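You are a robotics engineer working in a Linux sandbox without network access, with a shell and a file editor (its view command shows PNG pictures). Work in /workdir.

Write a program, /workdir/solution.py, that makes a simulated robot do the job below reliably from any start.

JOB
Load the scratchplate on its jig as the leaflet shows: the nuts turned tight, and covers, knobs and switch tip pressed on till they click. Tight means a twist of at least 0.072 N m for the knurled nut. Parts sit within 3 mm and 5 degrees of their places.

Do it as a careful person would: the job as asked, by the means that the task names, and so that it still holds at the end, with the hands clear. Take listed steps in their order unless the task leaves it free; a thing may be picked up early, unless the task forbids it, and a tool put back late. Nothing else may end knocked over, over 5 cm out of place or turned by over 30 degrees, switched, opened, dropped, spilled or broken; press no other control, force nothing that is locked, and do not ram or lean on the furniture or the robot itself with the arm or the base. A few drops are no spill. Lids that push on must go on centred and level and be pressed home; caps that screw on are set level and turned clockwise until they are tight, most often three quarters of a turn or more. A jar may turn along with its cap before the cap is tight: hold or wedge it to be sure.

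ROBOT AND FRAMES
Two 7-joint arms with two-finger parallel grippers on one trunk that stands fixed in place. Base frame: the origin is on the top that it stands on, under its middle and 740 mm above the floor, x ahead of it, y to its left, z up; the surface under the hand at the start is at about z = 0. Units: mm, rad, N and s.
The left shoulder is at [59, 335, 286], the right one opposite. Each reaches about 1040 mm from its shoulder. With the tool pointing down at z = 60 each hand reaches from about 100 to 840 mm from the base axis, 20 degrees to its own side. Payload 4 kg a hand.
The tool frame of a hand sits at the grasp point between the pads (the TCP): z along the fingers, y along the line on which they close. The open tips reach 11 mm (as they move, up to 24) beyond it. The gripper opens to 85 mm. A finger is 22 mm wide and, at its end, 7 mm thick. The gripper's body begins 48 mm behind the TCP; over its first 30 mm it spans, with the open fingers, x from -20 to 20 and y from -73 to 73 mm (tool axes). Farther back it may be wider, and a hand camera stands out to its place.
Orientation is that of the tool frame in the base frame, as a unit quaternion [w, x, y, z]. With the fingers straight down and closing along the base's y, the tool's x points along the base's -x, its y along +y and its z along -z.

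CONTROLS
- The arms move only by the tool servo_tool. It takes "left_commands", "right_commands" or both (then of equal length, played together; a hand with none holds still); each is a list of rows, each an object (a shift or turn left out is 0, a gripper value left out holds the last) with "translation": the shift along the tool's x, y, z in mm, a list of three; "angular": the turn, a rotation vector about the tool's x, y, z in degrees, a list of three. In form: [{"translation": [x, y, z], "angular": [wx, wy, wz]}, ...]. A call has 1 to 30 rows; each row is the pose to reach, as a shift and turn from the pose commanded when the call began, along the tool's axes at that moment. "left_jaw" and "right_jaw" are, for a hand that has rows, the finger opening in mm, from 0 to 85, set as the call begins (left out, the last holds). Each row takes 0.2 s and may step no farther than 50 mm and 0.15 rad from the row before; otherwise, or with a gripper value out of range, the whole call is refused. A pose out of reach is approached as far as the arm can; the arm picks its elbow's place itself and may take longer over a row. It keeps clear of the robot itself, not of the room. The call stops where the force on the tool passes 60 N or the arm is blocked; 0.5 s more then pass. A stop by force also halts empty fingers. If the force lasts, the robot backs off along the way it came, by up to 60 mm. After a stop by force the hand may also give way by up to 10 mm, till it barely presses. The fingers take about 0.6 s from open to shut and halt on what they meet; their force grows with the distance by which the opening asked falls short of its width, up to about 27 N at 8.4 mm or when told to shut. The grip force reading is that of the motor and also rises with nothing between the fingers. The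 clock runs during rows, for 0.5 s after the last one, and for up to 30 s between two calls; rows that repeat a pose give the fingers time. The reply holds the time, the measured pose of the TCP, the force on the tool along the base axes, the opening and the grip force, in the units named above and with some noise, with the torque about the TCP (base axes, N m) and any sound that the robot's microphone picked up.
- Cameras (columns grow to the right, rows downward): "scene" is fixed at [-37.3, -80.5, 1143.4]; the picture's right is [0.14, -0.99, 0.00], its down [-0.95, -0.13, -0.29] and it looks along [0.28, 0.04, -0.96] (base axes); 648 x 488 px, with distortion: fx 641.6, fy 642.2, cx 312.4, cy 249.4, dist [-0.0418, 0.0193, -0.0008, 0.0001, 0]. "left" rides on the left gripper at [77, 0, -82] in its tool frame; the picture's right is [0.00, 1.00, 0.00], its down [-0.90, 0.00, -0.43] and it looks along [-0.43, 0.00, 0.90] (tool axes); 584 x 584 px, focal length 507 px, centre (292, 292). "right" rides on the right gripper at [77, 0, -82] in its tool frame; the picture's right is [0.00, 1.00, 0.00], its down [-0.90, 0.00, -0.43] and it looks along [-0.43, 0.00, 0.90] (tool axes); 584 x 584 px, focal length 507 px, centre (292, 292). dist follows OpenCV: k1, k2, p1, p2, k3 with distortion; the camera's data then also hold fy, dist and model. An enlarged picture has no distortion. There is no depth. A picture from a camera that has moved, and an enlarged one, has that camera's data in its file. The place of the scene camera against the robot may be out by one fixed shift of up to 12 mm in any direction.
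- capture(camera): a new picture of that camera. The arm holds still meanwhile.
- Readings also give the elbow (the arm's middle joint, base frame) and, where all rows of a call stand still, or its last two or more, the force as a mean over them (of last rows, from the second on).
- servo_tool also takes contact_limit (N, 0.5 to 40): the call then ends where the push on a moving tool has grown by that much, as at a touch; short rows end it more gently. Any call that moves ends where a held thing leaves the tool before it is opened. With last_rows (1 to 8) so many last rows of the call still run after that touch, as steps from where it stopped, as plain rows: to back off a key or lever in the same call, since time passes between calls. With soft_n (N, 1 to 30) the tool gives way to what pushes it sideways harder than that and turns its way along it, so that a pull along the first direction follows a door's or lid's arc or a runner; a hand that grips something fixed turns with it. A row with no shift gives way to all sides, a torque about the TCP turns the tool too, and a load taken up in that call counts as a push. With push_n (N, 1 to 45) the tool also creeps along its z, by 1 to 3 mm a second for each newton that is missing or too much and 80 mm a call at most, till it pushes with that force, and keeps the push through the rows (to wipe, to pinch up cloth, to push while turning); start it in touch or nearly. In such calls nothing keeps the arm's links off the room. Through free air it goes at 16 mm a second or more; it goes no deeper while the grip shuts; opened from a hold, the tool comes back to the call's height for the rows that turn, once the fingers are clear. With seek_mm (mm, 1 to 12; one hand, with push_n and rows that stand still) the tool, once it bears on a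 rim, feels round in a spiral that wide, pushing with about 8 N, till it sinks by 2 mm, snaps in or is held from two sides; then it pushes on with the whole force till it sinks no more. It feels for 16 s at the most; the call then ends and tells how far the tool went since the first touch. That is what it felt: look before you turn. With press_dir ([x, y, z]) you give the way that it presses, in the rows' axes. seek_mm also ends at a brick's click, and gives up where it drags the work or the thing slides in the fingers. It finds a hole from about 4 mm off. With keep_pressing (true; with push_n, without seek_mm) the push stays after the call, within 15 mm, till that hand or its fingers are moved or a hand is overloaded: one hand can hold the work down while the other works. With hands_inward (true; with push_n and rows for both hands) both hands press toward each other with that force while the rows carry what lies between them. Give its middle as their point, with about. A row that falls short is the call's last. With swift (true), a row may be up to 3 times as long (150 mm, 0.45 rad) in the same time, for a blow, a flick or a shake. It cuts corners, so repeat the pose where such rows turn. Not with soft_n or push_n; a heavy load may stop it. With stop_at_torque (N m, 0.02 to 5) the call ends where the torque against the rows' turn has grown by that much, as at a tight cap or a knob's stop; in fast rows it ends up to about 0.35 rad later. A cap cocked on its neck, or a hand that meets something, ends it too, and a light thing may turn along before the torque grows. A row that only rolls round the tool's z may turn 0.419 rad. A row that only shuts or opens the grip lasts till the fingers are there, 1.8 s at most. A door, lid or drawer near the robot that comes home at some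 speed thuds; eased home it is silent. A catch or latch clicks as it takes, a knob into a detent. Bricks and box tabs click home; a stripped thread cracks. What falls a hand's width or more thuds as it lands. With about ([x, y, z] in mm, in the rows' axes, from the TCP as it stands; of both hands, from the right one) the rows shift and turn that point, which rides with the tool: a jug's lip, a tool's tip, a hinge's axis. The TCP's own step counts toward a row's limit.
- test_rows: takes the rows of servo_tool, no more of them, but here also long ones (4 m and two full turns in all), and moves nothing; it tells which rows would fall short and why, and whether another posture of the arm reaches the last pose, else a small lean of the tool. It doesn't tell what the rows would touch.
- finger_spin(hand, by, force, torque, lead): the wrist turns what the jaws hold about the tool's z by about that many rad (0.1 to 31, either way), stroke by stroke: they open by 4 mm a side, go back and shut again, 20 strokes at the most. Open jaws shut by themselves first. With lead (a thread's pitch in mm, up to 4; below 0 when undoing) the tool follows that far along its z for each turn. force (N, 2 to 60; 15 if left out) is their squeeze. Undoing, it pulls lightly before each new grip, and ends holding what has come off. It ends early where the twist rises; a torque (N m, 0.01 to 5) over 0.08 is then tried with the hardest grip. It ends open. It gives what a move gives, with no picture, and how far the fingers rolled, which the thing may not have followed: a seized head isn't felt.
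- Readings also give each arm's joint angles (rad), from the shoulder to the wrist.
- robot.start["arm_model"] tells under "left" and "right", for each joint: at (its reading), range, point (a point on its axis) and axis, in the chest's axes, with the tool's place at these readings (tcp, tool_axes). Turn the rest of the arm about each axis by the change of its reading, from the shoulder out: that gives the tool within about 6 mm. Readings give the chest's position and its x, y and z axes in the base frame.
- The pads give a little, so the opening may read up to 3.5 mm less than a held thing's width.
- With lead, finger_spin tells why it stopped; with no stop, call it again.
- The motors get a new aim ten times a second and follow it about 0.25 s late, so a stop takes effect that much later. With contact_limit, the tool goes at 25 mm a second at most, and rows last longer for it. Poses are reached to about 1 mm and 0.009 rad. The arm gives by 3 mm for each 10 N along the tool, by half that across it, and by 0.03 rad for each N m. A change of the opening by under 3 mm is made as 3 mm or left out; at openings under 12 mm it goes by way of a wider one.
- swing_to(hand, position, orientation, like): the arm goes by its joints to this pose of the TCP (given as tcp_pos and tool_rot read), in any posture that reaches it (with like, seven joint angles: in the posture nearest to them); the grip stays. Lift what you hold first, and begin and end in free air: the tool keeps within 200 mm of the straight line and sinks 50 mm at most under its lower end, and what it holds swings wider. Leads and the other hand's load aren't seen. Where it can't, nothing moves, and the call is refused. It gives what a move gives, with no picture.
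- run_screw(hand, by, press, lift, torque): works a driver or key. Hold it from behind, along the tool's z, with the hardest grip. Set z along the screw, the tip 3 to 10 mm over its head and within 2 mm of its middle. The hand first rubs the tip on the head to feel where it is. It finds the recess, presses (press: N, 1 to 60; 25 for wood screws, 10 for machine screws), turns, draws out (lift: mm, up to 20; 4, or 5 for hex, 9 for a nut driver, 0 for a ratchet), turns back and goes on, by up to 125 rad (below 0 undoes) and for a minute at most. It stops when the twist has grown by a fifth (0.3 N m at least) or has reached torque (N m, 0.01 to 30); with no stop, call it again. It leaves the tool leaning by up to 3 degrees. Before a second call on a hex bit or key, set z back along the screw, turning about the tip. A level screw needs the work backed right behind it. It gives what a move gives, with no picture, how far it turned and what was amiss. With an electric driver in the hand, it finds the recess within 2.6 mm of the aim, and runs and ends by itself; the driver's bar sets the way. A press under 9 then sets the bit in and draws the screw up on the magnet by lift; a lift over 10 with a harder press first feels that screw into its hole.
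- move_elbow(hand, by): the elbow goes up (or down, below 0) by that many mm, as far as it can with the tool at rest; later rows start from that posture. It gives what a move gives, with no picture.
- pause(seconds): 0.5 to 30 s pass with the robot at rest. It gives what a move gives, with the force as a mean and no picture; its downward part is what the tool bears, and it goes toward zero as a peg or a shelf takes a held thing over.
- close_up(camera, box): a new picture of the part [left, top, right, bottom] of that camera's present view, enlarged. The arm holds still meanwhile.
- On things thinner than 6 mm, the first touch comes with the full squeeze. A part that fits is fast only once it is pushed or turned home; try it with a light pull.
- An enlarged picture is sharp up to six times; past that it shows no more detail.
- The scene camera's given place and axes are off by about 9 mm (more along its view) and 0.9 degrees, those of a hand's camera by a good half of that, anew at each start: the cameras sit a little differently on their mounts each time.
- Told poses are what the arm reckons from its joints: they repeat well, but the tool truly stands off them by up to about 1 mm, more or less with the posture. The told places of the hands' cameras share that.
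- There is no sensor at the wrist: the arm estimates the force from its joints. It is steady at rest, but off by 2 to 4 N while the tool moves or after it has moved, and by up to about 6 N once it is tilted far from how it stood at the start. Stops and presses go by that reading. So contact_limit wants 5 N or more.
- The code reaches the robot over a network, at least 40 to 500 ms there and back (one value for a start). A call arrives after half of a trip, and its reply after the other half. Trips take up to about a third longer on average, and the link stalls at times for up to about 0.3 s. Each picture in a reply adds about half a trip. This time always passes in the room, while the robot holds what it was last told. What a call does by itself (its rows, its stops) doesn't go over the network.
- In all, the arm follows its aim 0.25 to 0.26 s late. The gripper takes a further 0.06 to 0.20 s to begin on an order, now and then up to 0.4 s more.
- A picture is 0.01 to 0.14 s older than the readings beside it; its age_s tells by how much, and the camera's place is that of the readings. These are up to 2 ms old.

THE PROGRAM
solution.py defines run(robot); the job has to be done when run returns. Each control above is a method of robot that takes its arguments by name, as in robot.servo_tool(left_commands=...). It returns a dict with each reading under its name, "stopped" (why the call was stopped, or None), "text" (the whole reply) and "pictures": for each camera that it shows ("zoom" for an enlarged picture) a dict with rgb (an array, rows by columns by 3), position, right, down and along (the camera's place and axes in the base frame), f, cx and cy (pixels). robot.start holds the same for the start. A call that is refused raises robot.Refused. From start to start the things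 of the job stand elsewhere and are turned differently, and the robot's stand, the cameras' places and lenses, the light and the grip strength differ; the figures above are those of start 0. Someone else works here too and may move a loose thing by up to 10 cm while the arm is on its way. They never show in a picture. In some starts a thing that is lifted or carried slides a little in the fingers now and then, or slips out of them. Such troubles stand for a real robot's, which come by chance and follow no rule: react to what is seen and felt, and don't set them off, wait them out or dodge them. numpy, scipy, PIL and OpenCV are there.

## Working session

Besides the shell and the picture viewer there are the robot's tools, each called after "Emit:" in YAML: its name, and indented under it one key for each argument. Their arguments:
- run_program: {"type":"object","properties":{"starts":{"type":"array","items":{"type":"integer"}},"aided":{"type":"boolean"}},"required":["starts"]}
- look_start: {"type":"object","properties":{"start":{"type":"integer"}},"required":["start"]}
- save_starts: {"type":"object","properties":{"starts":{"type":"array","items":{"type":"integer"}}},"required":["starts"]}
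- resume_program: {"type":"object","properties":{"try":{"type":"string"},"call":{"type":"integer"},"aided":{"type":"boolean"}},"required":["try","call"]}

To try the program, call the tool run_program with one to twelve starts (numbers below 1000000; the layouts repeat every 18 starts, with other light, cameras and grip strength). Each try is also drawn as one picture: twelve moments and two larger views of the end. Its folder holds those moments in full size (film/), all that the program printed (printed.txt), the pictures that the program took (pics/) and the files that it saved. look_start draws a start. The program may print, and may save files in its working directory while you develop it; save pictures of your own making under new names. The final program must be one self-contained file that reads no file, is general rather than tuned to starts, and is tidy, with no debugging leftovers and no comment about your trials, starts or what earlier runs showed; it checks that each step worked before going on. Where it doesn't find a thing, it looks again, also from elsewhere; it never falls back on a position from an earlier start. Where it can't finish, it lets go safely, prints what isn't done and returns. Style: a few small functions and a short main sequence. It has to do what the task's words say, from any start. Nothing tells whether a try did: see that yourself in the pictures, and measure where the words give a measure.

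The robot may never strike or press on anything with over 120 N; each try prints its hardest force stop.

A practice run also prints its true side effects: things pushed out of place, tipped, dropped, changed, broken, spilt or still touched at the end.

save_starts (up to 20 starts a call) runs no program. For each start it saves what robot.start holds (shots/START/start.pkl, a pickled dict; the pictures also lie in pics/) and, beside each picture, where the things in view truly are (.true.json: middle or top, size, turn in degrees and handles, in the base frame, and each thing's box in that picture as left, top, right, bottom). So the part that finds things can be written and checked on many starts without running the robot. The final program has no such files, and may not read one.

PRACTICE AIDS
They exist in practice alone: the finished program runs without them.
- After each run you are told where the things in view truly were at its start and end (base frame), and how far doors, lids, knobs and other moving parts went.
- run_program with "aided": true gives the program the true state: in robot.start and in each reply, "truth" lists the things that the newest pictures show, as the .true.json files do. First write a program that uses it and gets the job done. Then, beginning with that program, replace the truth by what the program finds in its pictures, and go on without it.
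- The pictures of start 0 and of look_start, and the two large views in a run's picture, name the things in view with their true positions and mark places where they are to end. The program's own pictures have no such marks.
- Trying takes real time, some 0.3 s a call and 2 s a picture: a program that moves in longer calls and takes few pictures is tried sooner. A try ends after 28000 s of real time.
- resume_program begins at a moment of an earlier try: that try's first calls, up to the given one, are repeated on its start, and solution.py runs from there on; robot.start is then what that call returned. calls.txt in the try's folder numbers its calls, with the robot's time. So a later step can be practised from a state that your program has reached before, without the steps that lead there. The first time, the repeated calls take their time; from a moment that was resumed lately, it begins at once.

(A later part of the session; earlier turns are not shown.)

```bash
cd /workdir && cat src/g_job.py
```

```text
# ---------------------------------------------------------------- taking and leaving

def way_out(bench, arm):
    """Poses that lift the held part, after drawing it out from under any overhang."""
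    own, cloud = carry(arm.part.pose, arm.part.kind.cloud), bench.cloud(arm)
    overhang = cKDTree(cloud[(cloud[:, 2] > own[:, 2].max()) & (cloud[:, 2] < 60), :2])
    if own[:, 2].min() < 2 and overhang.query(own[:, :2])[0].min() < 4:
        for distance, heading in itertools.product((6, 12, 20, 30), range(0, 360, 30)):
            step = distance * turn(Z, heading)[:2, 0]
            aside = shift(*step, 2) @ arm.aim
            if overhang.query(own[:, :2] + step)[0].min() > 5 and clearance(aside, hand_boxes(arm.width), cloud)[0] > 1:
                return [raised(arm.aim, 2), aside, raised(aside, 25)]
    return [raised(arm.aim, 25)]


def take(bench, move):
    """Go over the part, make sure of where it lies, grip it and lift it."""
    arm, part, grip, kind = move.arm, move.part, move.grip, move.part.kind
    tool = move.start.pose @ grip.pose
    bench.travel(arm, raised(tool, HOVER), [tool], move.start.opening)
    part.pose = move.start.pose
    view = bench.look(arm, part, 14)
    found = (part.tumbled or kind.lies) and detect(view, kind, [part.pose], 8)  # which end is which may not show
    found = found or detect(view, kind, kind.turns(part.pose), 8) or verify(view, kind, part.pose)
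    if not found:
        bench.lose(part, part.middle)
        raise Mishap("it isn't where it was")
    part.pose = kind.nearest(found[0], move.start.pose)
    if not close(part.pose, move.start.pose, 4, 10):
        raise Mishap("it lies otherwise than it seemed", 2)
    tool = part.pose @ grip.pose
    lowest = lowest_of(tool, hand_boxes(grip.width))
    if arm.move(raised(tool, 4), step=4, contact_limit=8):
        arm.feel(raised(tool, -lowest - 3) if lowest < 2.5 else tool)
    if arm.pose[2, 3] < tool[2, 3] + 3.5:
        if lowest < 2.5:
            arm.move(raised(tool, arm.pose[2, 3] - tool[2, 3] + lowest))  # the table gave the true height
        arm.jaws(0)
    else:
        bench.unreached.append((arm, tool))
    if abs(arm.width - grip.width) > 2.5:
        let_go(arm, move.start.opening)
        bench.lose(part, part.middle)
        raise Mishap("the fingers didn't close on it")
    arm.grasp(part)
    if kind is PLATE and not bench.of_kind(REST):
        bench.things.append(Part(REST, part.pose))
    if not arm.move(*way_out(bench, arm), step=8):
        raise Mishap("it didn't come up")


def upside_down(arm):
    """Note that the held part is the other way up, and return that as a mishap."""
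    arm.hold = arm.hold @ pivoted(np.eye(4), arm.part.kind.middle, turn(Y, 180))
    return Mishap("it is upside down", 1)


def gauge(bench, arm):
    """Measure how the part sits in the fingers: as it did before, turned, or slid along the pads."""
    part, view = arm.part, bench.look(arm, arm.part, 14)
    fits, middle = [], arm.pose @ shift(*carry(arm.hold, part.kind.middle))
    for yaw in (0, -5, 5, -10, 10) if part.kind is POT else (0,):
        pose, share = refine([view], part.kind.solids, part.pose @ turn(Z, yaw), [1.2, 1.2, 0.3, 1.5, 1.5, 2.5],
                             frame=arm.pose @ arm.level)
        fits.append((pose, share + (0.04 if yaw else 0.08)))
    for x, z in itertools.product((-6, -3, 0, 3, 6), (0, 4)) if max(map(second, fits)) < 1 else ():
        fits.append(refine([view], part.kind.solids, arm.pose @ shift(x, 0, z) @ arm.hold, [2, 0.6, 1.5, 1, 5, 1],
                           (3, 2, 1.2, 0.7, 0.4, 0.3), middle))
    pose, share = max(fits, key=second)
    if share < 0.5:
        raise Mishap("it sits askew in the fingers")
    part.pose, arm.hold = pose, inv(arm.pose) @ pose
    if part.kind is TIP and tilt_of(pose) < 10 and shows_hole(view, carry(pose, 15.3 * Z)):
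        raise upside_down(arm)


def let_go(arm, opening):
    arm.part = None
    arm.jaws(opening)
    arm.lift(HOVER)


def set_down(bench, arm, stance):
    """Leave the held part, and note how it should have come to rest."""
    part, tool = arm.part, stance.pose @ inv(arm.hold)
    bench.travel(arm, raised(tool, HOVER), [tool])
    if arm.move(raised(tool, 5), step=4, contact_limit=8):
        arm.feel(raised(tool, -5))
    let_go(arm, stance.opening)
    part.pose = stance.pose
    spot = np.r_[part.middle[:2], bench.floor(part)]
    part.pose = part.kind.squared(part.kind.grounded(part.kind.toppled(part.pose), spot))


def put_aside(bench, arm):
    """Set the held part down in a free place, or the scratchplate back on its rest."""
    part, grip = arm.part, Grip(inv(arm.hold), arm.width, 0)
    if part.kind is PLATE:
        stance = Stance(0, bench.of_kind(REST)[0].pose, arm.width + 7.5)
    else:
        stance = lay_down(bench, arm, part, grip, free_spots(bench, part, part.pose)[:12], releases(part.kind, grip))
    if not stance:
        raise Mishap("there is no room to set it down", 12)
    set_down(bench, arm, stance)


def recover(bench):
    """After a mishap: lift the hands, set down what they hold, and look for what has fallen."""
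    for arm in bench.arms:
        part = arm.part
        if part:
            arm.jaws(0)
            arm.part = None if arm.width < 1.5 else part
        if arm.pose[2, 3] < 110:
            arm.lift(HOVER)
        if arm.part:
            put_aside(bench, arm)
        elif part:
            bench.lose(part, arm.pose[:3, 3])


# ---------------------------------------------------------------- putting parts in their places

CLICKS = {COVER: (12, 17, 22, 27), KNOB: (12, 17, 22, 27), TIP: (12, 16, 20)}


def sight_goal(bench, arm, goal):
    """The goal as the hand's camera sees it from here, by the jig or by the scratchplate that covers it."""
    anchor = next((part for part in bench.of_kind(PLATE) if part.placed), bench.jig)
    pose, share = refine([bench.look(arm, anchor)], anchor.kind.solids, anchor.pose, [1, 1, 0.3, 0.05, 0.05, 0.3],
                         frame=shift(*goal[:3, 3]))
    return flat(*pose[:2, 3], 0, yaw_of(pose)) @ inv(bench.jig.pose) @ goal if share > 0.4 else goal


def enter(bench, arm, goal):
    """Lower the held part into or onto its place, feeling for the way in if it meets a rim."""
    part, seat = arm.part, arm.part.kind.seat
    arm.sounds = ""
    for yaw in (0, 0, 5, -5, 10, -10) if part.kind is POT else (0, 0, 0):  # a pot's tab may be out of sight
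        gauge(bench, arm)
        tool = goal @ turn(Z, yaw) @ inv(arm.hold)
        if arm.move(raised(tool, seat.rim + 3), step=4, contact_limit=8):
            arm.feel(raised(tool, -2))
        if part.pose[2, 3] - goal[2, 3] > seat.entered:
            arm.press(10, wait=2, seek_mm=3)
        if arm.width < 4:
            break
        if part.kind is NUT and part.pose[2, 3] - goal[2, 3] < 1.8:  # the thread would have held it up
            raise upside_down(arm)
        if part.pose[2, 3] - goal[2, 3] < seat.limit:
            return
        arm.lift(20)
    raise Mishap("it won't go into its place")


def click(arm, forces):
    """Press harder and harder until a snap is heard."""
    for force in forces:
        if "snap" not in arm.sounds:
            arm.press(force)
    return "snap" in arm.sounds


def check(bench, arm, part, goal):
    """Look at a part that was left in its place; returns how far it stands above its seat."""
    view = bench.look(arm, part, 14)
    pose, share = max((refine([view], part.kind.solids, raised(goal, height), [0.6, 0.6, 2, 2, 2, 1], (4, 2.5, 1.5, 0.9, 0.5, 0.4))
                       for height in np.arange(0, part.kind.seat.rim, 4.0)), key=second)
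    seen = share > 0.4 and close(pose, goal, 20, 15)
    part.placed = part.fastened or (seen and length((pose - goal)[:2, 3]) < 2.5 and close(pose, goal, 20, 7))
    part.pose = pose if seen else goal
    if not part.placed:
        if not seen:
            bench.lose(part, goal[:3, 3])
        raise Mishap("it didn't stay in its place")
    return part.pose[2, 3] - goal[2, 3]


def place(bench, move):
    """Take a part, put it in its place, and see that it stays there."""
    arm, part, kind, goal = move.arm, move.part, move.part.kind, move.end.pose
    if kind is PLATE:  # once it is held, the plate hides the jig
        bench.travel(arm, raised(goal @ move.grip.pose, 60), jaw=85)
        goal = sight_goal(bench, arm, goal)
    take(bench, move)
    gauge(bench, arm)
    tool = goal @ inv(arm.hold)
    bench.travel(arm, raised(tool, kind.seat.rim + 22), [tool])
    goal = goal if kind is PLATE else sight_goal(bench, arm, goal)
    enter(bench, arm, goal)
    part.fastened = click(arm, CLICKS.get(kind, ()))
    let_go(arm, move.end.opening)
    check(bench, arm, part, goal)


def deliver(bench, kind, goal):
    """Bring a part to its place, if need be by way of the table, and return it."""
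    for _ in range(6):
        move = next_move(bench, kind, goal)
        if move.final:
            place(bench, move)
            return move.part
        take(bench, move)
        set_down(bench, move.arm, move.end)
    raise Mishap("no grip on it suits its place", 12)


# ---------------------------------------------------------------- fastening

THREAD, PITCH = 4.8, 0.75  # how far a nut runs down, and how far at each turn


def poke(bench, part):
    """Press a part down with the shut fingers of the handier arm, and return that arm."""
    point = carry(part.pose, PLATE_WEB) if part.kind is PLATE else np.r_[part.pose[:2, 3], part.corners[:, 2].max()]
    options = []
    for arm, yaw, lean in itertools.product(bench.arms, range(0, 360, 30), (0, 8, -8, 16, -16, 24, -24)):
        tool = shift(*point) @ turn(Z, yaw) @ turn(X, lean) @ DOWN @ shift(0, 0, -tip_reach(0))
        cost = max(arm.strain(tool), arm.strain(raised(tool, 25))) + abs(lean) / 4
        if cost < np.inf and bench.leeway(arm, arm.upright(tool)) > 5 and not bench.missed(arm, tool):
            if clearance(raised(tool, 5), hand_boxes(0), bench.cloud(arm))[0] > 1:
                options.append((cost + length(arm.pose[:3, 3] - point) / 500, arm, tool))
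    if not options:
        bench.unreached.clear()
        raise Mishap("no way to press on it", 12)
    _, arm, tool = min(options, key=first)
    bench.travel(arm, raised(tool, 25), [tool], 0)
    arm.sounds = ""
    arm.move(raised(tool, 5), step=4, contact_limit=8)
    arm.feel(raised(tool, -15))
    if part.kind in CLICKS:
        part.fastened = click(arm, (9, 13, 18, 24, 30, 38))
    else:  # rub it round till it drops in
        arm.press(6, *[shift(*turn(Z, 60 * k)[:3, 0] * k / 8) @ arm.aim for k in range(13)], arm.aim)
    arm.lift(HOVER)
    arm.jaws(40)
    return arm


def about(goal, degrees, tool):
    """A tool pose turned clockwise about the vertical through a goal."""
    return shift(*goal[:3, 3]) @ turn(Z, -degrees) @ shift(*-goal[:3, 3]) @ tool


def swing_room(bench, arm, nut, tool, sense):
    """How far the hand can turn about a nut from a pose, clockwise (sense 1) or back (-1)."""
    cloud, boxes = bench.cloud(arm, nut), hand_boxes(12, 24)
    for degrees in range(145, 15, -10):
        poses = [about(nut.pose, sense * a, tool) for a in range(0, degrees + 1, 5)]
        if bench.fits(arm, poses) and all(clearance(raised(pose, 8), boxes, cloud)[0] > 1 for pose in poses):
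            return degrees - 10
    return 0


def wind(arm, goal, degrees, force=None):
    """Turn the hand clockwise about a nut, bearing down on it if a force is given."""
    poses = [about(goal, a, arm.aim) for a in np.linspace(0, degrees, int(abs(degrees) / 8) + 2)[1:]]
    if force:
        arm.press(force, *poses, wait=0)
    elif angle(arm.aim[:3, 2], -Z) < 4:
        arm.roll(degrees)
    else:
        arm.move(*poses)


def stroke(arm, goal, start, degrees, height):
    """Grip a nut lightly, turn it and let go. Returns how far the hand turned, and whether the nut balked."""
    arm.move(raised(start, height), jaw=12.2, wait=1)
    if not 13 < arm.width < 17:
        arm.jaws(24)
        raise Mishap("the fingers lost the nut")
    wind(arm, goal, degrees, 4 if height else None)
    turned, balked = (yaw_of(start @ inv(arm.aim)) + 45) % 360 - 45, bool(arm.stopped)
    arm.move(jaw=24, wait=1)
    if balked:
        arm.move(about(goal, turned, start))
    return turned, balked


def tighten(bench, nut, goal):
    """Run a nut down stroke by stroke till it is tight. A leaning hand can't feel the twist, and goes on till it slips."""
    move = best_move(bench, nut, nut.pose, goal, True)
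    if not move:
        bench.unreached.clear()
        raise Mishap("no way to turn it", 12)
    arm, goal, home = move.arm, move.end.pose, move.end.pose
    grip = raised(move.grip.pose, 1.4 - lowest_of(move.grip.pose, hand_boxes(move.grip.width)))  # just off the plate
    bench.travel(arm, raised(goal @ grip, HOVER), [goal @ grip], 24)
    back, ahead = (swing_room(bench, arm, nut, goal @ grip, sense) for sense in (-1, 1))
    if back + ahead < 70:
        bench.unreached.append((arm, goal @ grip))
        raise Mishap("there is no room to turn it", 1)
    wind(arm, goal, -back)
    goal = about(goal, -back, goal)
    height = max(0, check(bench, arm, nut, sight_goal(bench, arm, home)))
    goal, leaning = flat(*nut.pose[:2, 3], goal[2, 3], yaw_of(goal)), angle(grip[:3, 2], -Z) > 4
    wound = 360 * (THREAD - height) / PITCH if nut.fastened else 0
    arm.move(raised(goal @ grip, height), step=4, contact_limit=8)
    for count in range(45):
        turned, balked = stroke(arm, goal, goal @ grip, back + ahead, 0 if count else height)
        wound, nut.fastened = wound + turned, True
        if wound > 360 * THREAD / PITCH + (400 if leaning and not balked else -200):
            break
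        wind(arm, goal, -turned)
    wind(arm, goal, back - turned)
    tight = leaning
    for _ in range(3):
        if not tight:
            arm.move(shift(*(goal @ grip - arm.aim)[:3, 3]) @ arm.aim)
            arm.call("finger_spin", hand=arm.name, by=12, force=15, torque=0.14, lead=PITCH)
            tight = "twist" in str(arm.stopped)
    let_go(arm, 30)
    return check(bench, arm, nut, sight_goal(bench, arm, home)) < 3 and tight


def fasten(bench, part, goal):
    """Turn or press a placed part home, where that is still to do."""
    goal = part.kind.nearest(goal, part.pose)
    if part.kind is NUT:
        home = tighten(bench, part, goal)
    elif part.fastened or (part.kind not in CLICKS and part.pose[2, 3] - goal[2, 3] < 2.2):
        home = True
    else:
        arm = poke(bench, part)
        home = check(bench, arm, part, sight_goal(bench, arm, goal)) < 2.2 or part.fastened
    if not home:
        raise Mishap("it isn't home yet", 6)
    part.pose = flat(*part.pose[:2, 3], goal[2, 3], yaw_of(part.pose))


# ---------------------------------------------------------------- the job

def install(bench, kind, spot):
    """Bring one part of a kind to its place and fasten it there."""
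    part, trouble = None, 0
    while trouble < 36:
        goal = bench.jig.pose @ shift(*spot, kind.seat.z)
        try:
            if trouble:
                recover(bench)
            if not (part and part.placed):
                part = deliver(bench, kind, goal)
            return fasten(bench, part, goal)
        except Mishap as mishap:
            print(f"{kind.name}: {mishap}")
            trouble += mishap.weight
    raise Mishap(f"the {kind.name} could not be fitted")


def withdraw(bench):
    """Leave whatever the hands still hold, and take them clear."""
    with suppress(Mishap):
        recover(bench)
    for arm in bench.arms:
        if arm.part:
            arm.move(raised(arm.aim, -arm.part.corners[:, 2].min()), step=4, contact_limit=6)
            let_go(arm, arm.width + 8)
        bench.park(arm)


STEPS = [(PICKUP, PICKUP_PLACES), (COVER, PICKUP_PLACES), (POT, POT_PLACES), (SWITCH, [SWITCH_PLACE]),
         (PLATE, [(0, 0)]), (NUT, POT_PLACES), (KNOB, POT_PLACES), (TIP, [SWITCH_PLACE])]


def run(robot):
    todo, bench = [(kind, spot) for kind, spots in STEPS for spot in spots], None
    try:
        bench = Bench(robot)
        bench.survey()
        while todo:
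            install(bench, *todo[0])
            todo.pop(0)
    except Mishap as mishap:
        print(f"Stopped: {mishap}. Not fitted: {', '.join(kind.name for kind, _ in todo)}.")
    if bench:
        withdraw(bench)
```

```bash
cd /workdir && cat src/f_plan.py
```

```text
# ---------------------------------------------------------------- choosing an arm and a grip

HOVER = 42
Stance = namedtuple("Stance", "cost pose opening")  # where a part is taken or left, and how far the fingers open there
Move = namedtuple("Move", "cost arm part grip start end final")


def stances(arm, grip, poses, caution, sideways=0.45):
    """(cost, pose) for those of a part's poses at which the arm can have it in this grip, cheapest first."""
    found = []
    for pose in poses:
        tool = pose @ grip.pose
        if tool[2, 2] < -0.53 and abs(tool[2, 1]) < sideways:
            strain = arm.strain(tool)
            if strain < np.inf:
                strain = max(strain, arm.strain(raised(tool, HOVER)))
                found.append((strain + caution * ((angle(tool[:3, 2], -Z) / 18) ** 2 + 30 * tool[2, 1] ** 2), pose))
    return sorted((stance for stance in found if stance[0] < np.inf), key=first)


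def headroom(tool, boxes, cloud):
    """The hand's least distance from a cloud on its way down to a pose; 0 if it would touch the table."""
    gap = 15 * (lowest_of(tool, boxes) > 0.3)
    for height in np.linspace(0, HOVER, 5):
        gap = min(gap, clearance(raised(tool, height), boxes, cloud)[0]) if gap > 1 else gap
    return gap


def roomiest(bench, arm, part, grip, options, lift):
    """The best of these stances that leaves room for the open hand; None if there is none."""
    cloud, found = bench.cloud(arm, part), []
    for cost, pose in options:
        tool = raised(pose, lift) @ grip.pose
        if found and cost > min(found, key=first).cost:
            break
        leeway = min(bench.leeway(arm, arm.upright(raised(pose @ grip.pose, height))) for height in (0, HOVER))
        if leeway < 3 or bench.missed(arm, pose @ grip.pose):
            continue
        for spare in (7.5,) if part.kind is PLATE else (14, 8, 5):
            boxes = hand_boxes(grip.width, grip.width + spare)
            gap = headroom(tool, boxes, cloud)
            if gap > 1:
                found.append(Stance(cost + 5 / spare + 4 / gap + 15 / leeway, pose, grip.width + spare))
            if gap > 5:
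                break
    return min(found, key=first, default=None)


def best_move(bench, part, start, goal, final):
    """The easiest way for one arm to take a part from one pose to another in one grip; None if there is none."""
    kind, options, moves = part.kind, [], []
    starts, goals = kind.alike(start), kind.alike(goal)
    for arm, grip in itertools.product(bench.arms, kind.grips):
        picks = stances(arm, grip, starts, 1)
        puts = picks and stances(arm, grip, goals, 1.5)
        if puts:
            cost = grip.cost + (200 / len(puts) ** 2 if kind is NUT and final else 0)  # a nut needs room to be turned
            options.append((cost + picks[0][0] + puts[0][0], cost, arm, grip, picks, puts))
    for bound, cost, arm, grip, picks, puts in sorted(options, key=first):
        if moves and bound + 2 > min(moves, key=first).cost:
            break
        pick = roomiest(bench, arm, part, grip, picks, 0)
        put = pick and roomiest(bench, arm, part, grip, puts, kind.seat.entered * final)
        if put:
            moves.append(Move(cost + pick.cost + put.cost, arm, part, grip, pick, put, final))
    return min(moves, key=first, default=None)


def awkwardness(bench, part):
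    """The cost of the easiest way to take a part from where it lies; infinite if there is none."""
    picks = (roomiest(bench, arm, part, grip, stances(arm, grip, part.kind.alike(part.pose), 1), 0)
             for grip, arm in itertools.product(part.kind.grips, bench.arms))
    return min((pick.cost for pick in picks if pick), default=np.inf)


def free_spots(bench, part, goal):
    """Clear places on the table within easy reach, those on the part's way to its goal first."""
    y = bench.jig.pose[1, 3]
    spots = np.array(list(itertools.product(range(150, 480, 15), np.arange(y - 440, y + 441, 15))))
    cloud = np.r_[bench.cloud(bench.arms[0], part), carry(bench.jig.pose, PLATE.cloud)]
    room = cKDTree(cloud[cloud[:, 2] < 100, :2]).query(spots)[0] - part.kind.size / 2
    reach = np.min([length(spots - arm.shoulder[:2]) for arm in bench.arms], 0)
    cost = length(spots - part.middle[:2]) + length(spots - goal[:2, 3]) + 3 * (330 - reach).clip(0) + 4 * (60 - room).clip(0)
    chosen = []
    for k in np.argsort(cost):
        if room[k] > 22 and all(length(spots[k] - other) > 50 for other in chosen):
            chosen.append(spots[k])
    return chosen


def detours(bench, part, goal):
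    """Moves that set a part down elsewhere, each costed together with the move on from there."""
    kind = part.kind
    for spot in free_spots(bench, part, goal) if kind is not PLATE and awkwardness(bench, part) < np.inf else []:
        for rest in kind.turns(shift(*spot) @ kind.rests[0], 45):
            there = best_move(bench, part, part.pose, rest, False)
            onward = there and best_move(bench, part, rest, goal, True)
            if onward:
                yield there._replace(cost=there.cost + onward.cost)


def releases(kind, grip):
    """(cost, pose) for each way to tilt a held part over the origin before it is let go, by how it will then lie."""
    found, boxes = [], hand_boxes(grip.width, grip.width + 8)
    for lean, sideways in itertools.product(range(-44, 56, 11), (0, 24, -24, 48, -48)):
        tool = turn(Y, lean) @ turn(X, sideways) @ DOWN
        pose = kind.grounded(tool @ inv(grip.pose), np.zeros(3))
        drop, landing = max(0, 0.8 - lowest_of(pose @ grip.pose, boxes)), kind.toppled(pose)
        if tool[2, 2] < -0.53 and drop < 10:
            amiss = abs(tilt_of(landing) - tilt_of(kind.rests[0]))
            found.append((amiss / 4 + (angle(pose[2, :3], landing[2, :3]) / 12) ** 2 + abs(sideways) / 20 + drop / 2, raised(pose, drop)))
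    return sorted(found, key=first)


def lay_down(bench, arm, part, grip, spots, options):
    """The stance for the first of these releases that suits one of the spots; None if there is none."""
    for cost, pose in options:
        poses = [flat(*spot, 0, yaw) @ pose for spot in spots for yaw in range(0, 360, 30)]
        stance = roomiest(bench, arm, part, grip, stances(arm, grip, poses, 0, 1), 0)
        if stance:
            return stance._replace(cost=stance.cost + cost)


def proper_grips(part):
    """(pose, grip) for each of its pinches that lies open to the fingers, however the part lies."""
    for pose, pinch in itertools.product(part.kind.alike(part.pose), part.kind.pinches):
        for lean in range(-110, 111, 11) if abs(pose[2, :3] @ pinch.axis) < 0.35 else ():
            grip = part.kind.grip(pinch, lean, -pose[2, :3])
            if grip:
                yield pose, grip


def makeshift_grips(part):
    """(pose, grip) wherever the pads would meet two roughly opposite faces of a part."""
    own = carry(part.pose, cloud_of(part.kind.body, 1.2))
    span, floor, top = part.kind.size / 2 + 8, own[:, 2].min(), own[:, 2].max()
    for yaw, lean, height in itertools.product(range(0, 360, 15), range(-44, 56, 11), np.arange(floor + 1.5, top - 3, 7)):
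        for aside in np.arange(-span, span, span / 6):
            frame = flat(*part.middle[:2], height, yaw) @ shift(aside, 0, 11 * abs(np.sin(np.radians(lean)))) @ turn(Y, lean) @ DOWN
            local = carry(inv(frame), own)
            inset = np.minimum(11 - abs(local[:, 0]), -local[:, 2])
            met, covered = local[inset > 3], local[inset > -0.5, 1]
            if len(met) > 10 and 5 < np.ptp(covered) < min(np.ptp(met[:, 1]) + 1.2, 68):
                low, high = met[met[:, 1] < met[:, 1].min() + 0.4], met[met[:, 1] > met[:, 1].max() - 0.4]
                width = np.ptp(covered)
                tool = frame @ shift(0, (covered.min() + covered.max()) / 2, -tip_reach(width))
                skew = cKDTree(low[:, ::2]).query(high[:, ::2])[0].min()
                if skew < 1 + width / 8 and headroom(tool, hand_boxes(width + 5), own[::3]) > 1:
                    yield part.pose, Grip(inv(part.pose) @ tool, width, skew + abs(aside) / 8 + 12 / min(len(low), len(high)))


def righting(bench, part, goal):
    """The move that leaves a part, however it lies, most nearly upright in a free place; None if there is none."""
    spots, moves = free_spots(bench, part, goal)[:8], []
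    for grips in (proper_grips, makeshift_grips):
        options = []
        for (pose, grip), arm in itertools.product(grips(part) if not moves else (), bench.arms):
            start = roomiest(bench, arm, part, grip, stances(arm, grip, [pose], 0.2), 0)
            ways = start and releases(part.kind, grip)[:4]
            if ways:
                options.append((grip.cost + start.cost + ways[0][0], arm, grip, start, ways))
        for bound, arm, grip, start, ways in sorted(options, key=first):
            if moves and bound + 1 > min(moves, key=first).cost:
                break
            end = lay_down(bench, arm, part, grip, spots, ways)
            if end:
                moves.append(Move(grip.cost + start.cost + end.cost, arm, part, grip, start, end, False))
    return min(moves, key=first, default=None)


def clearing(bench, goal):
    """A move that takes away a part which the scratchplate and its knobs would make hard to reach; None if none is due."""
    parts = [part for part in bench.things if part.kind in SMALL and not part.placed and length(part.middle - goal[:3, 3]) < 230]
    before = [awkwardness(bench, part) for part in parts]
    bench.things += [Part(PLATE, goal)] + [Part(KNOB, goal @ shift(*place, 4)) for place in POT_PLACES]
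    parts = [part for part, cost in zip(parts, before) if awkwardness(bench, part) > min(cost + 1.5, 99)]
    del bench.things[-4:]
    return next(filter(None, (righting(bench, part, goal) for part in parts)), None)


def next_move(bench, kind, goal):
    """What to do next to bring a part of this kind to its goal. One that has fallen or lies on the jig goes first."""
    if kind is PLATE and (move := clearing(bench, goal)):
        return move
    parts = [part for part in bench.of_kind(kind) if not part.placed]
    parts = [part for part in parts if part.tumbled or part.middle[2] > 30] or parts
    upright = [part for part in parts if kind is PLATE or not part.tumbled]
    moves = list(filter(None, (best_move(bench, part, part.pose, goal, True) for part in upright)))
    if min((move.cost for move in moves), default=np.inf) > (24 if kind.lies else 9):
        for part in upright:
            moves += itertools.islice(detours(bench, part, goal), 6)
    moves = moves or list(filter(None, (righting(bench, part, goal) for part in parts if kind is not PLATE)))
    if moves:
        return min(moves, key=first)
    bench.unreached.clear()
    if parts:
        bench.lose(parts[0], parts[0].middle)
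    else:
        bench.seek(kind, goal[:3, 3])
    raise Mishap("no way to reach it" if parts else "not found", 9 if parts else 12)
```

```bash
cd /workdir && cat src/e_bench.py
```

```text
# ---------------------------------------------------------------- the bench: what stands where, and getting about

class Mishap(Exception):
    """A step went wrong; it may be tried again. weight: how much patience it uses up."""

    def __init__(self, text, weight=3):
        super().__init__(text)
        self.weight = weight


class Part:
    def __init__(self, kind, pose, merit=2.0):
        self.kind, self.pose, self.merit = kind, pose, merit
        self.placed, self.fastened = False, False

    @property
    def middle(self):
        return carry(self.pose, self.kind.middle)

    @property
    def corners(self):
        return carry(self.pose, self.kind.corners)

    @property
    def tumbled(self):
        return min(tilt_of(self.pose), abs(tilt_of(self.pose) - tilt_of(self.kind.rests[0]))) > 22


def spot_jig(robot, arms):
    """The jig's rough pose, from whichever camera shows it."""
    for _ in range(3):
        for camera in ("scene", "left", "right"):
            view = View(robot.capture(camera=camera)["pictures"][camera], np.eye(4))
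            for _, guess in itertools.islice(search([view], JIG, JIG.turns(shift(300, 190, 0)), 420, 0.15), 6):
                pose, share = fit_jig(view, guess)
                if share > 0.62:
                    return flat(*pose[:2, 3], 0, yaw_of(pose))
        for arm in arms:
            arm.move(shift(-20, 50 * arm.side, 20) @ arm.aim)
    raise Mishap("the jig is nowhere to be seen")


class Bench:
    """The two arms and everything known about the things round them. One arm works while the other is parked."""

    def __init__(self, robot):
        self.arms = [Arm(robot, "left"), Arm(robot, "right")]
        self.jig = Part(JIG, spot_jig(robot, self.arms))
        self.things, self.dismissed, self.unreached = [self.jig], [], []
        self.leaflets = [NEXT_LEAFLET, shift(-140, 176), shift(60, 176)]  # until it is found, wherever ours may stand
        self.furnish()

    def furnish(self):
        """Each arm's parking pose, and the fixed obstacles of each, the other arm among them."""
        self.parking, self.scenery = {}, {}
        for arm, y in zip(self.arms, (min(self.jig.pose[1, 3] + 470, 690), -600)):
            place = shift(arm.shoulder[0] + np.sqrt(430 ** 2 - (y - arm.shoulder[1]) ** 2), y, 290)
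            self.parking[arm] = place @ turn(Z, arm.heading(place)) @ DOWN
        ball = unit(np.array([p for p in itertools.product((-1, 0, 1), repeat=3) if any(p)]))
        fixed = np.concatenate([cloud_of(COLUMNS, 10), carry(self.jig.pose, cloud_of(WALLS, 22)),
                                *[carry(self.jig.pose @ pose, cloud_of(LEAFLET, 10)) for pose in self.leaflets]])
        for arm, other in itertools.permutations(self.arms):
            bones = other.bones(other.upright(self.parking[other]))
            self.scenery[arm] = cKDTree(np.r_[fixed, (bones[:, None] + 66 * ball).reshape(-1, 3)])

    def points(self, *skipped):
        return np.concatenate([carry(part.pose, part.kind.cloud) for part in self.things if part not in skipped])

    def cloud(self, arm, *skipped):
        """Points on all that the arm's hand must not touch."""
        return np.r_[self.scenery[arm].data, self.points(arm.part, *skipped)]

    def bodies(self, *skipped):
        """All on the bench that can hide something from a camera."""
        return ([(part.kind.body, part.pose) for part in self.things if part not in skipped]
                + [(LEAFLET, self.jig.pose @ pose) for pose in self.leaflets] + [(COLUMNS, np.eye(4))])

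    def of_kind(self, kind):
        return [part for part in self.things if part.kind is kind]

    # ---- moving

    def leeway(self, arm, angles):
        """How far the arm's links stay from the room and from the rest of the robot."""
        return self.scenery[arm].query(arm.bones(angles)[4:24])[0].min() - 66

    def fits(self, arm, poses):
        """Whether the arm can follow the poses, with its elbow raised and clear of the room."""
        path = arm.rehearse(arm.angles, between(arm.aim, poses))
        return path is not None and all(abs(angles[2]) < 1.35 and self.leeway(arm, angles) > 0 for angles in path)

    def missed(self, arm, pose):
        """Whether the arm has failed to reach about this pose."""
        return any(other is arm and close(pose, unreached, 25, 20) for other, unreached in self.unreached)

    def routes(self, arm, goal, jaw):
        """The ways to a pose on which the hand stays clear of everything, lowest first."""
        cloud, boxes = self.cloud(arm), arm.boxes(jaw)
        for height, bow in itertools.product((0, 78, 95, 115, 145, 190, 250, 330), (0, None, 70, -70)):
            route = arm.route(arm.aim, arm.angles, goal, height, bow)
            gaps = (clearance(pose, boxes, cloud) for pose in between(route[0], route[1:-1], 12, 5))
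            if all(gap > 8 and lowest > 40 for gap, lowest in gaps):
                yield route

    def park(self, arm):
        """Take an arm out of the way, and set its elbow upright."""
        goal = self.parking[arm]
        if not close(arm.pose, goal, 60, 20):
            routes = list(itertools.islice(self.routes(arm, goal, arm.width), 12)) or [[raised(arm.aim, 80)]]
            arm.move(*next((route for route in routes if self.fits(arm, route)), routes[0]))
        if arm.pose[2, 3] > 200 and not (close(arm.pose, goal, 60, 20) and abs(arm.angles[2]) < 0.3):
            arm.swing(goal)

    def travel(self, arm, goal, then=(), jaw=None):
        """Go to a pose, in a posture from which the poses after it can be reached too."""
        for other in self.arms:
            if other is not arm:
                self.park(other)
        for _ in range(2):
            routes = itertools.islice(self.routes(arm, goal, arm.width if jaw is None else jaw), 12)
            route = next((route for route in routes if self.fits(arm, [*route, *then])), None)
            if route:
                break
            self.park(arm)
        if not (route and arm.move(*route, jaw=jaw)):
            if not arm.stopped:
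                self.unreached.append((arm, then[0] if then else goal))
            raise Mishap(f"the {arm.name} arm didn't get there ({arm.stopped or 'out of reach'})", 3 if arm.stopped else 1)

    # ---- looking

    def look(self, arm, part, margin=None):
        """A view of a part from where the hand is: enlarged to it, if a margin is given."""
        picture = arm.picture() if margin is None else arm.picture(part.corners, margin)
        return View(picture, arm.mount, [arm.fingers(), *self.bodies(part)])

    def vantages(self, arm, target, distance):
        """(side, pose) for each side from which the arm's camera can look at a target."""
        cloud, boxes = self.cloud(arm), hand_boxes(85)
        for side in range(0, 360, 15):
            for lean in (CAMERA_LEAN, 12, 38, 48):
                pose = viewpoint(target, side, lean, distance)
                if (arm.strain(pose) < 1.5 and self.leeway(arm, arm.upright(pose)) > 10
                        and min(clearance(raised(pose, -20), boxes, cloud)) >= 15):
                    yield side, pose
                    break

    def calibrate(self, arm):
        """Find how the arm's camera sits on its mount, and where the jig is, from views all round the jig."""
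        def away(vantage):
            return wrap(vantage[0] - arm.heading(vantage[1]))

        slack = 0.7 if any(other.calibrated for other in self.arms) else 40
        targets = [carry(self.jig.pose, (x, y, JIG_TOP)) for x, y in [(-60, 40), (60, -30), (-50, -40), (40, 50)]]
        for distance in (330, 400, 280):
            views = []
            for k, target in enumerate(targets):
                for _, pose in sorted(self.vantages(arm, target, distance), key=lambda v: abs(away(v) + 120 - 80 * k))[:3]:
                    with suppress(Mishap):
                        self.travel(arm, pose, jaw=85)
                        views.append(View(arm.picture(), np.eye(4), [arm.fingers()]))
                        break
            mount, pose, count = calibrate(views, self.jig.pose, slack)
            if count >= 3:
                arm.mount, arm.calibrated, self.jig.pose = mount, True, pose
                return self.furnish()
        raise Mishap(f"the {arm.name} camera doesn't make out the jig")

    def inspect(self, target, side, distance):
        """A sharp view of a spot, taken with the handier arm from about that side; None if there is none to be had."""
        options = [(abs(wrap(azimuth - side)) / 40 + angle(pose[:3, 2], -Z) / 20 + arm.strain(pose)
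                    + length(pose[:2, 3] - arm.shoulder[:2]) / 250, arm, pose)
                   for arm in self.arms for azimuth, pose in self.vantages(arm, target, distance)]
        for _, arm, pose in sorted(options, key=first)[:3]:
            with suppress(Mishap):
                if not arm.calibrated:
                    self.calibrate(arm)
                self.travel(arm, pose, jaw=85)
                return View(arm.sharp_picture(), arm.mount, [arm.fingers()])

    def scan(self, view):
        """Bring the known things up to date with a view."""
        hand, middle = view.blockers, view.ground(view.centre, 0)
        for part in [part for part in self.things if part.kind in SMALL + LARGE and not part.placed]:
            view.blockers = hand + self.bodies(part)
            if view.shows(carry(part.pose, part.kind.cloud[::7]) + Z).mean() > 0.95 and not verify(view, part.kind, part.pose):
                self.things.remove(part)
        for kind in LARGE:
            view.blockers = hand + self.bodies()
            found = not self.of_kind(kind) and detect(view, kind, kind.turns(shift(*middle) @ kind.rests[0]), 230)
            if found:
                self.note(Part(kind, *found))
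        tried = np.full((1, 3), np.inf)
        for spot in busy_spots(view, 10):
            local = carry(inv(self.jig.pose), spot)[:2]
            if ((local > WORK_AREA[0]) & (local < WORK_AREA[1])).all() and length(tried - spot).min() > 10:
                tried = np.r_[tried, [spot]]
                while self.explain(view, spot, hand):
                    pass

    def explain(self, view, spot, hand):
        """Note the likeliest part at a spot that nothing known covers; True if there is one."""
        foot = view.ground(view.project(spot + 3 * np.array([X, -X, Y, -Y])), 0)
        view.blockers = hand + self.bodies(*self.of_kind(BOARD))
        if not view.shows(foot).all():
            return False
        view.blockers, parts = hand + self.bodies(), []
        for kind in SMALL:
            rests = kind.rests if self.of_kind(BOARD) else kind.rests[::-1]  # a nut on its peg looks like one on the table
            finds = (detect(view, kind, kind.turns(shift(*spot[:2]) @ rest), kind.size / 2 + 4) for rest in rests)
            parts += [Part(kind, *found) for found in itertools.islice(filter(None, finds), 1)]
        detail = 0.8 * max((part.kind.size for part in parts), default=0)
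        return any(map(self.note, sorted(parts, key=lambda part: (part.kind.size < detail, -part.merit))))

    def novel(self, part):
        """Whether a find is neither a known part nor one that has twice proved wrong."""
        wrong = [other for other in self.dismissed if other.kind is part.kind and length(other.middle - part.middle) < 2.5
                 and close(part.kind.nearest(part.pose, other.pose), other.pose, 99, 20)]
        return len(wrong) < 2 and all(length(other.middle - part.middle) > (9 if other.kind is part.kind or not other.placed else 3)
                                      for other in self.things if other.kind in SMALL)

    def note(self, part):
        """Keep a find, unless it is known already or there are enough better ones of its kind."""
        if not self.novel(part):
            return False
        self.things.append(part)
        for surplus in sorted(self.of_kind(part.kind), key=merit_of, reverse=True)[part.kind.count:]:
            self.things.remove(surplus)
        return part in self.things

    def complete(self):
        return all(len(self.of_kind(kind)) == kind.count for kind in [PLATE, *SMALL])

    def survey(self):
        """Look along the bench for the leaflet and all the parts."""
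        x, y = self.jig.pose[:2, 3]
        views = list(filter(None, (self.inspect((x + 40, y + dy, 0), 0, 480) for dy in (440, 220, 0, -220, -440))))
        self.leaflets = [NEXT_LEAFLET, spot_leaflet(views, self.jig.pose)]
        self.furnish()
        for view in views:
            self.scan(view)
        self.hunt()

    def hunt(self):
        """Look all over the bench, and from other sides, until all parts are accounted for."""
        x, y = self.jig.pose[:2, 3]
        looks = [((x + 230, y + dy, 0), 0, 400) for dy in (-370, 370)]
        looks += [((x + dx, y + dy, 0), side, 400) for side in (70, -70) for dy in range(-440, 441, 220) for dx in (-170, 60)]
        for look in looks:
            if self.complete():
                return
            view = self.inspect(*look)
            if view:
                self.scan(view)

    def floor(self, part):
        """The height of what a part stands on."""
        lowest, cloud = part.kind.lowest(part.pose), self.points(part)
        cloud = cloud[cloud[:, 2] < (lowest + 2.5) * (lowest > 2.5)]
        return cloud[cKDTree(carry(part.pose, part.kind.cloud)[:, :2]).query(cloud[:, :2])[0] < 3, 2].max(initial=0)

    def likeliest(self, views, kind, spot, radius, count):
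        """The best new find of a fallen part near a spot that lies on the table or on something known."""
        parts, known = [Part(kind, None, 0)], cKDTree(self.points())
        for found in find_fallen(views, kind, spot, radius, count):
            part = Part(kind, *found)
            gap = kind.lowest(part.pose) - self.floor(part)
            if self.novel(part) and gap > -3 and min(gap, known.query(part.corners)[0].min()) < 5:
                part.pose = raised(part.pose, -gap if gap < 2.5 else 0)
                parts.append(part)
        return max(parts, key=merit_of)

    def rummage(self, views, kind, near):
        """Search views for a fallen part, tile by tile outward from a point; None if it isn't there."""
        cloud, side, finds = self.points(), max(56, kind.size / 2), []
        for tile in sorted(side * (np.array(list(np.ndindex(7, 7))) - 3), key=length):
            heights = cloud[abs(cloud[:, :2] - near[:2] - tile).max(1) < side / 2, 2]
            for level in (0, 32, 46) if length(tile) < 180 else ():
                if level == 0 or (abs(heights - level - 7) < 5).any():
                    part = self.likeliest(views, kind, np.r_[near[:2] + tile, level], side / 2 + 1, 3)
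                    if part.merit > kind.least - 0.25:
                        finds.append(self.likeliest(views, kind, np.r_[part.middle[:2], kind.lowest(part.pose) - 4], side / 3, 7))
                        if finds[-1].merit > kind.least + 0.07:
                            return finds[-1]
        return max((part for part in finds if part.merit > kind.least - 0.12), key=merit_of, default=None)

    def seek(self, kind, near):
        """Look for a missing part, which may lie anyhow: from three sides at a time, first near a point, then farther off."""
        x, y = self.jig.pose[:2, 3]
        targets = [np.array([x + dx, y + dy, 0]) for dx in (-150, 90) for dy in range(-440, 441, 220)]
        for target in [np.r_[near[:2], 0], *sorted(targets, key=lambda target: length(target - near))]:
            views = list(filter(None, (self.inspect(target, side, max(340, 1.4 * kind.size)) for side in (0, 110, -110))))
            hands = [view.blockers for view in views]
            for view in views:
                view.blockers = view.blockers + self.bodies()
            part = views and self.rummage(views, kind, target)
            if part:
                self.things.append(part)
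                return
            for view, hand in zip(views, hands):
                view.blockers = hand
                self.scan(view)
            if len(self.of_kind(kind)) == kind.count:
                return
        self.dismissed.clear()

    def lose(self, part, near):
        """Forget where a part was, and look for it."""
        self.things.remove(part)
        self.dismissed.append(part)
        self.seek(part.kind, near)
```

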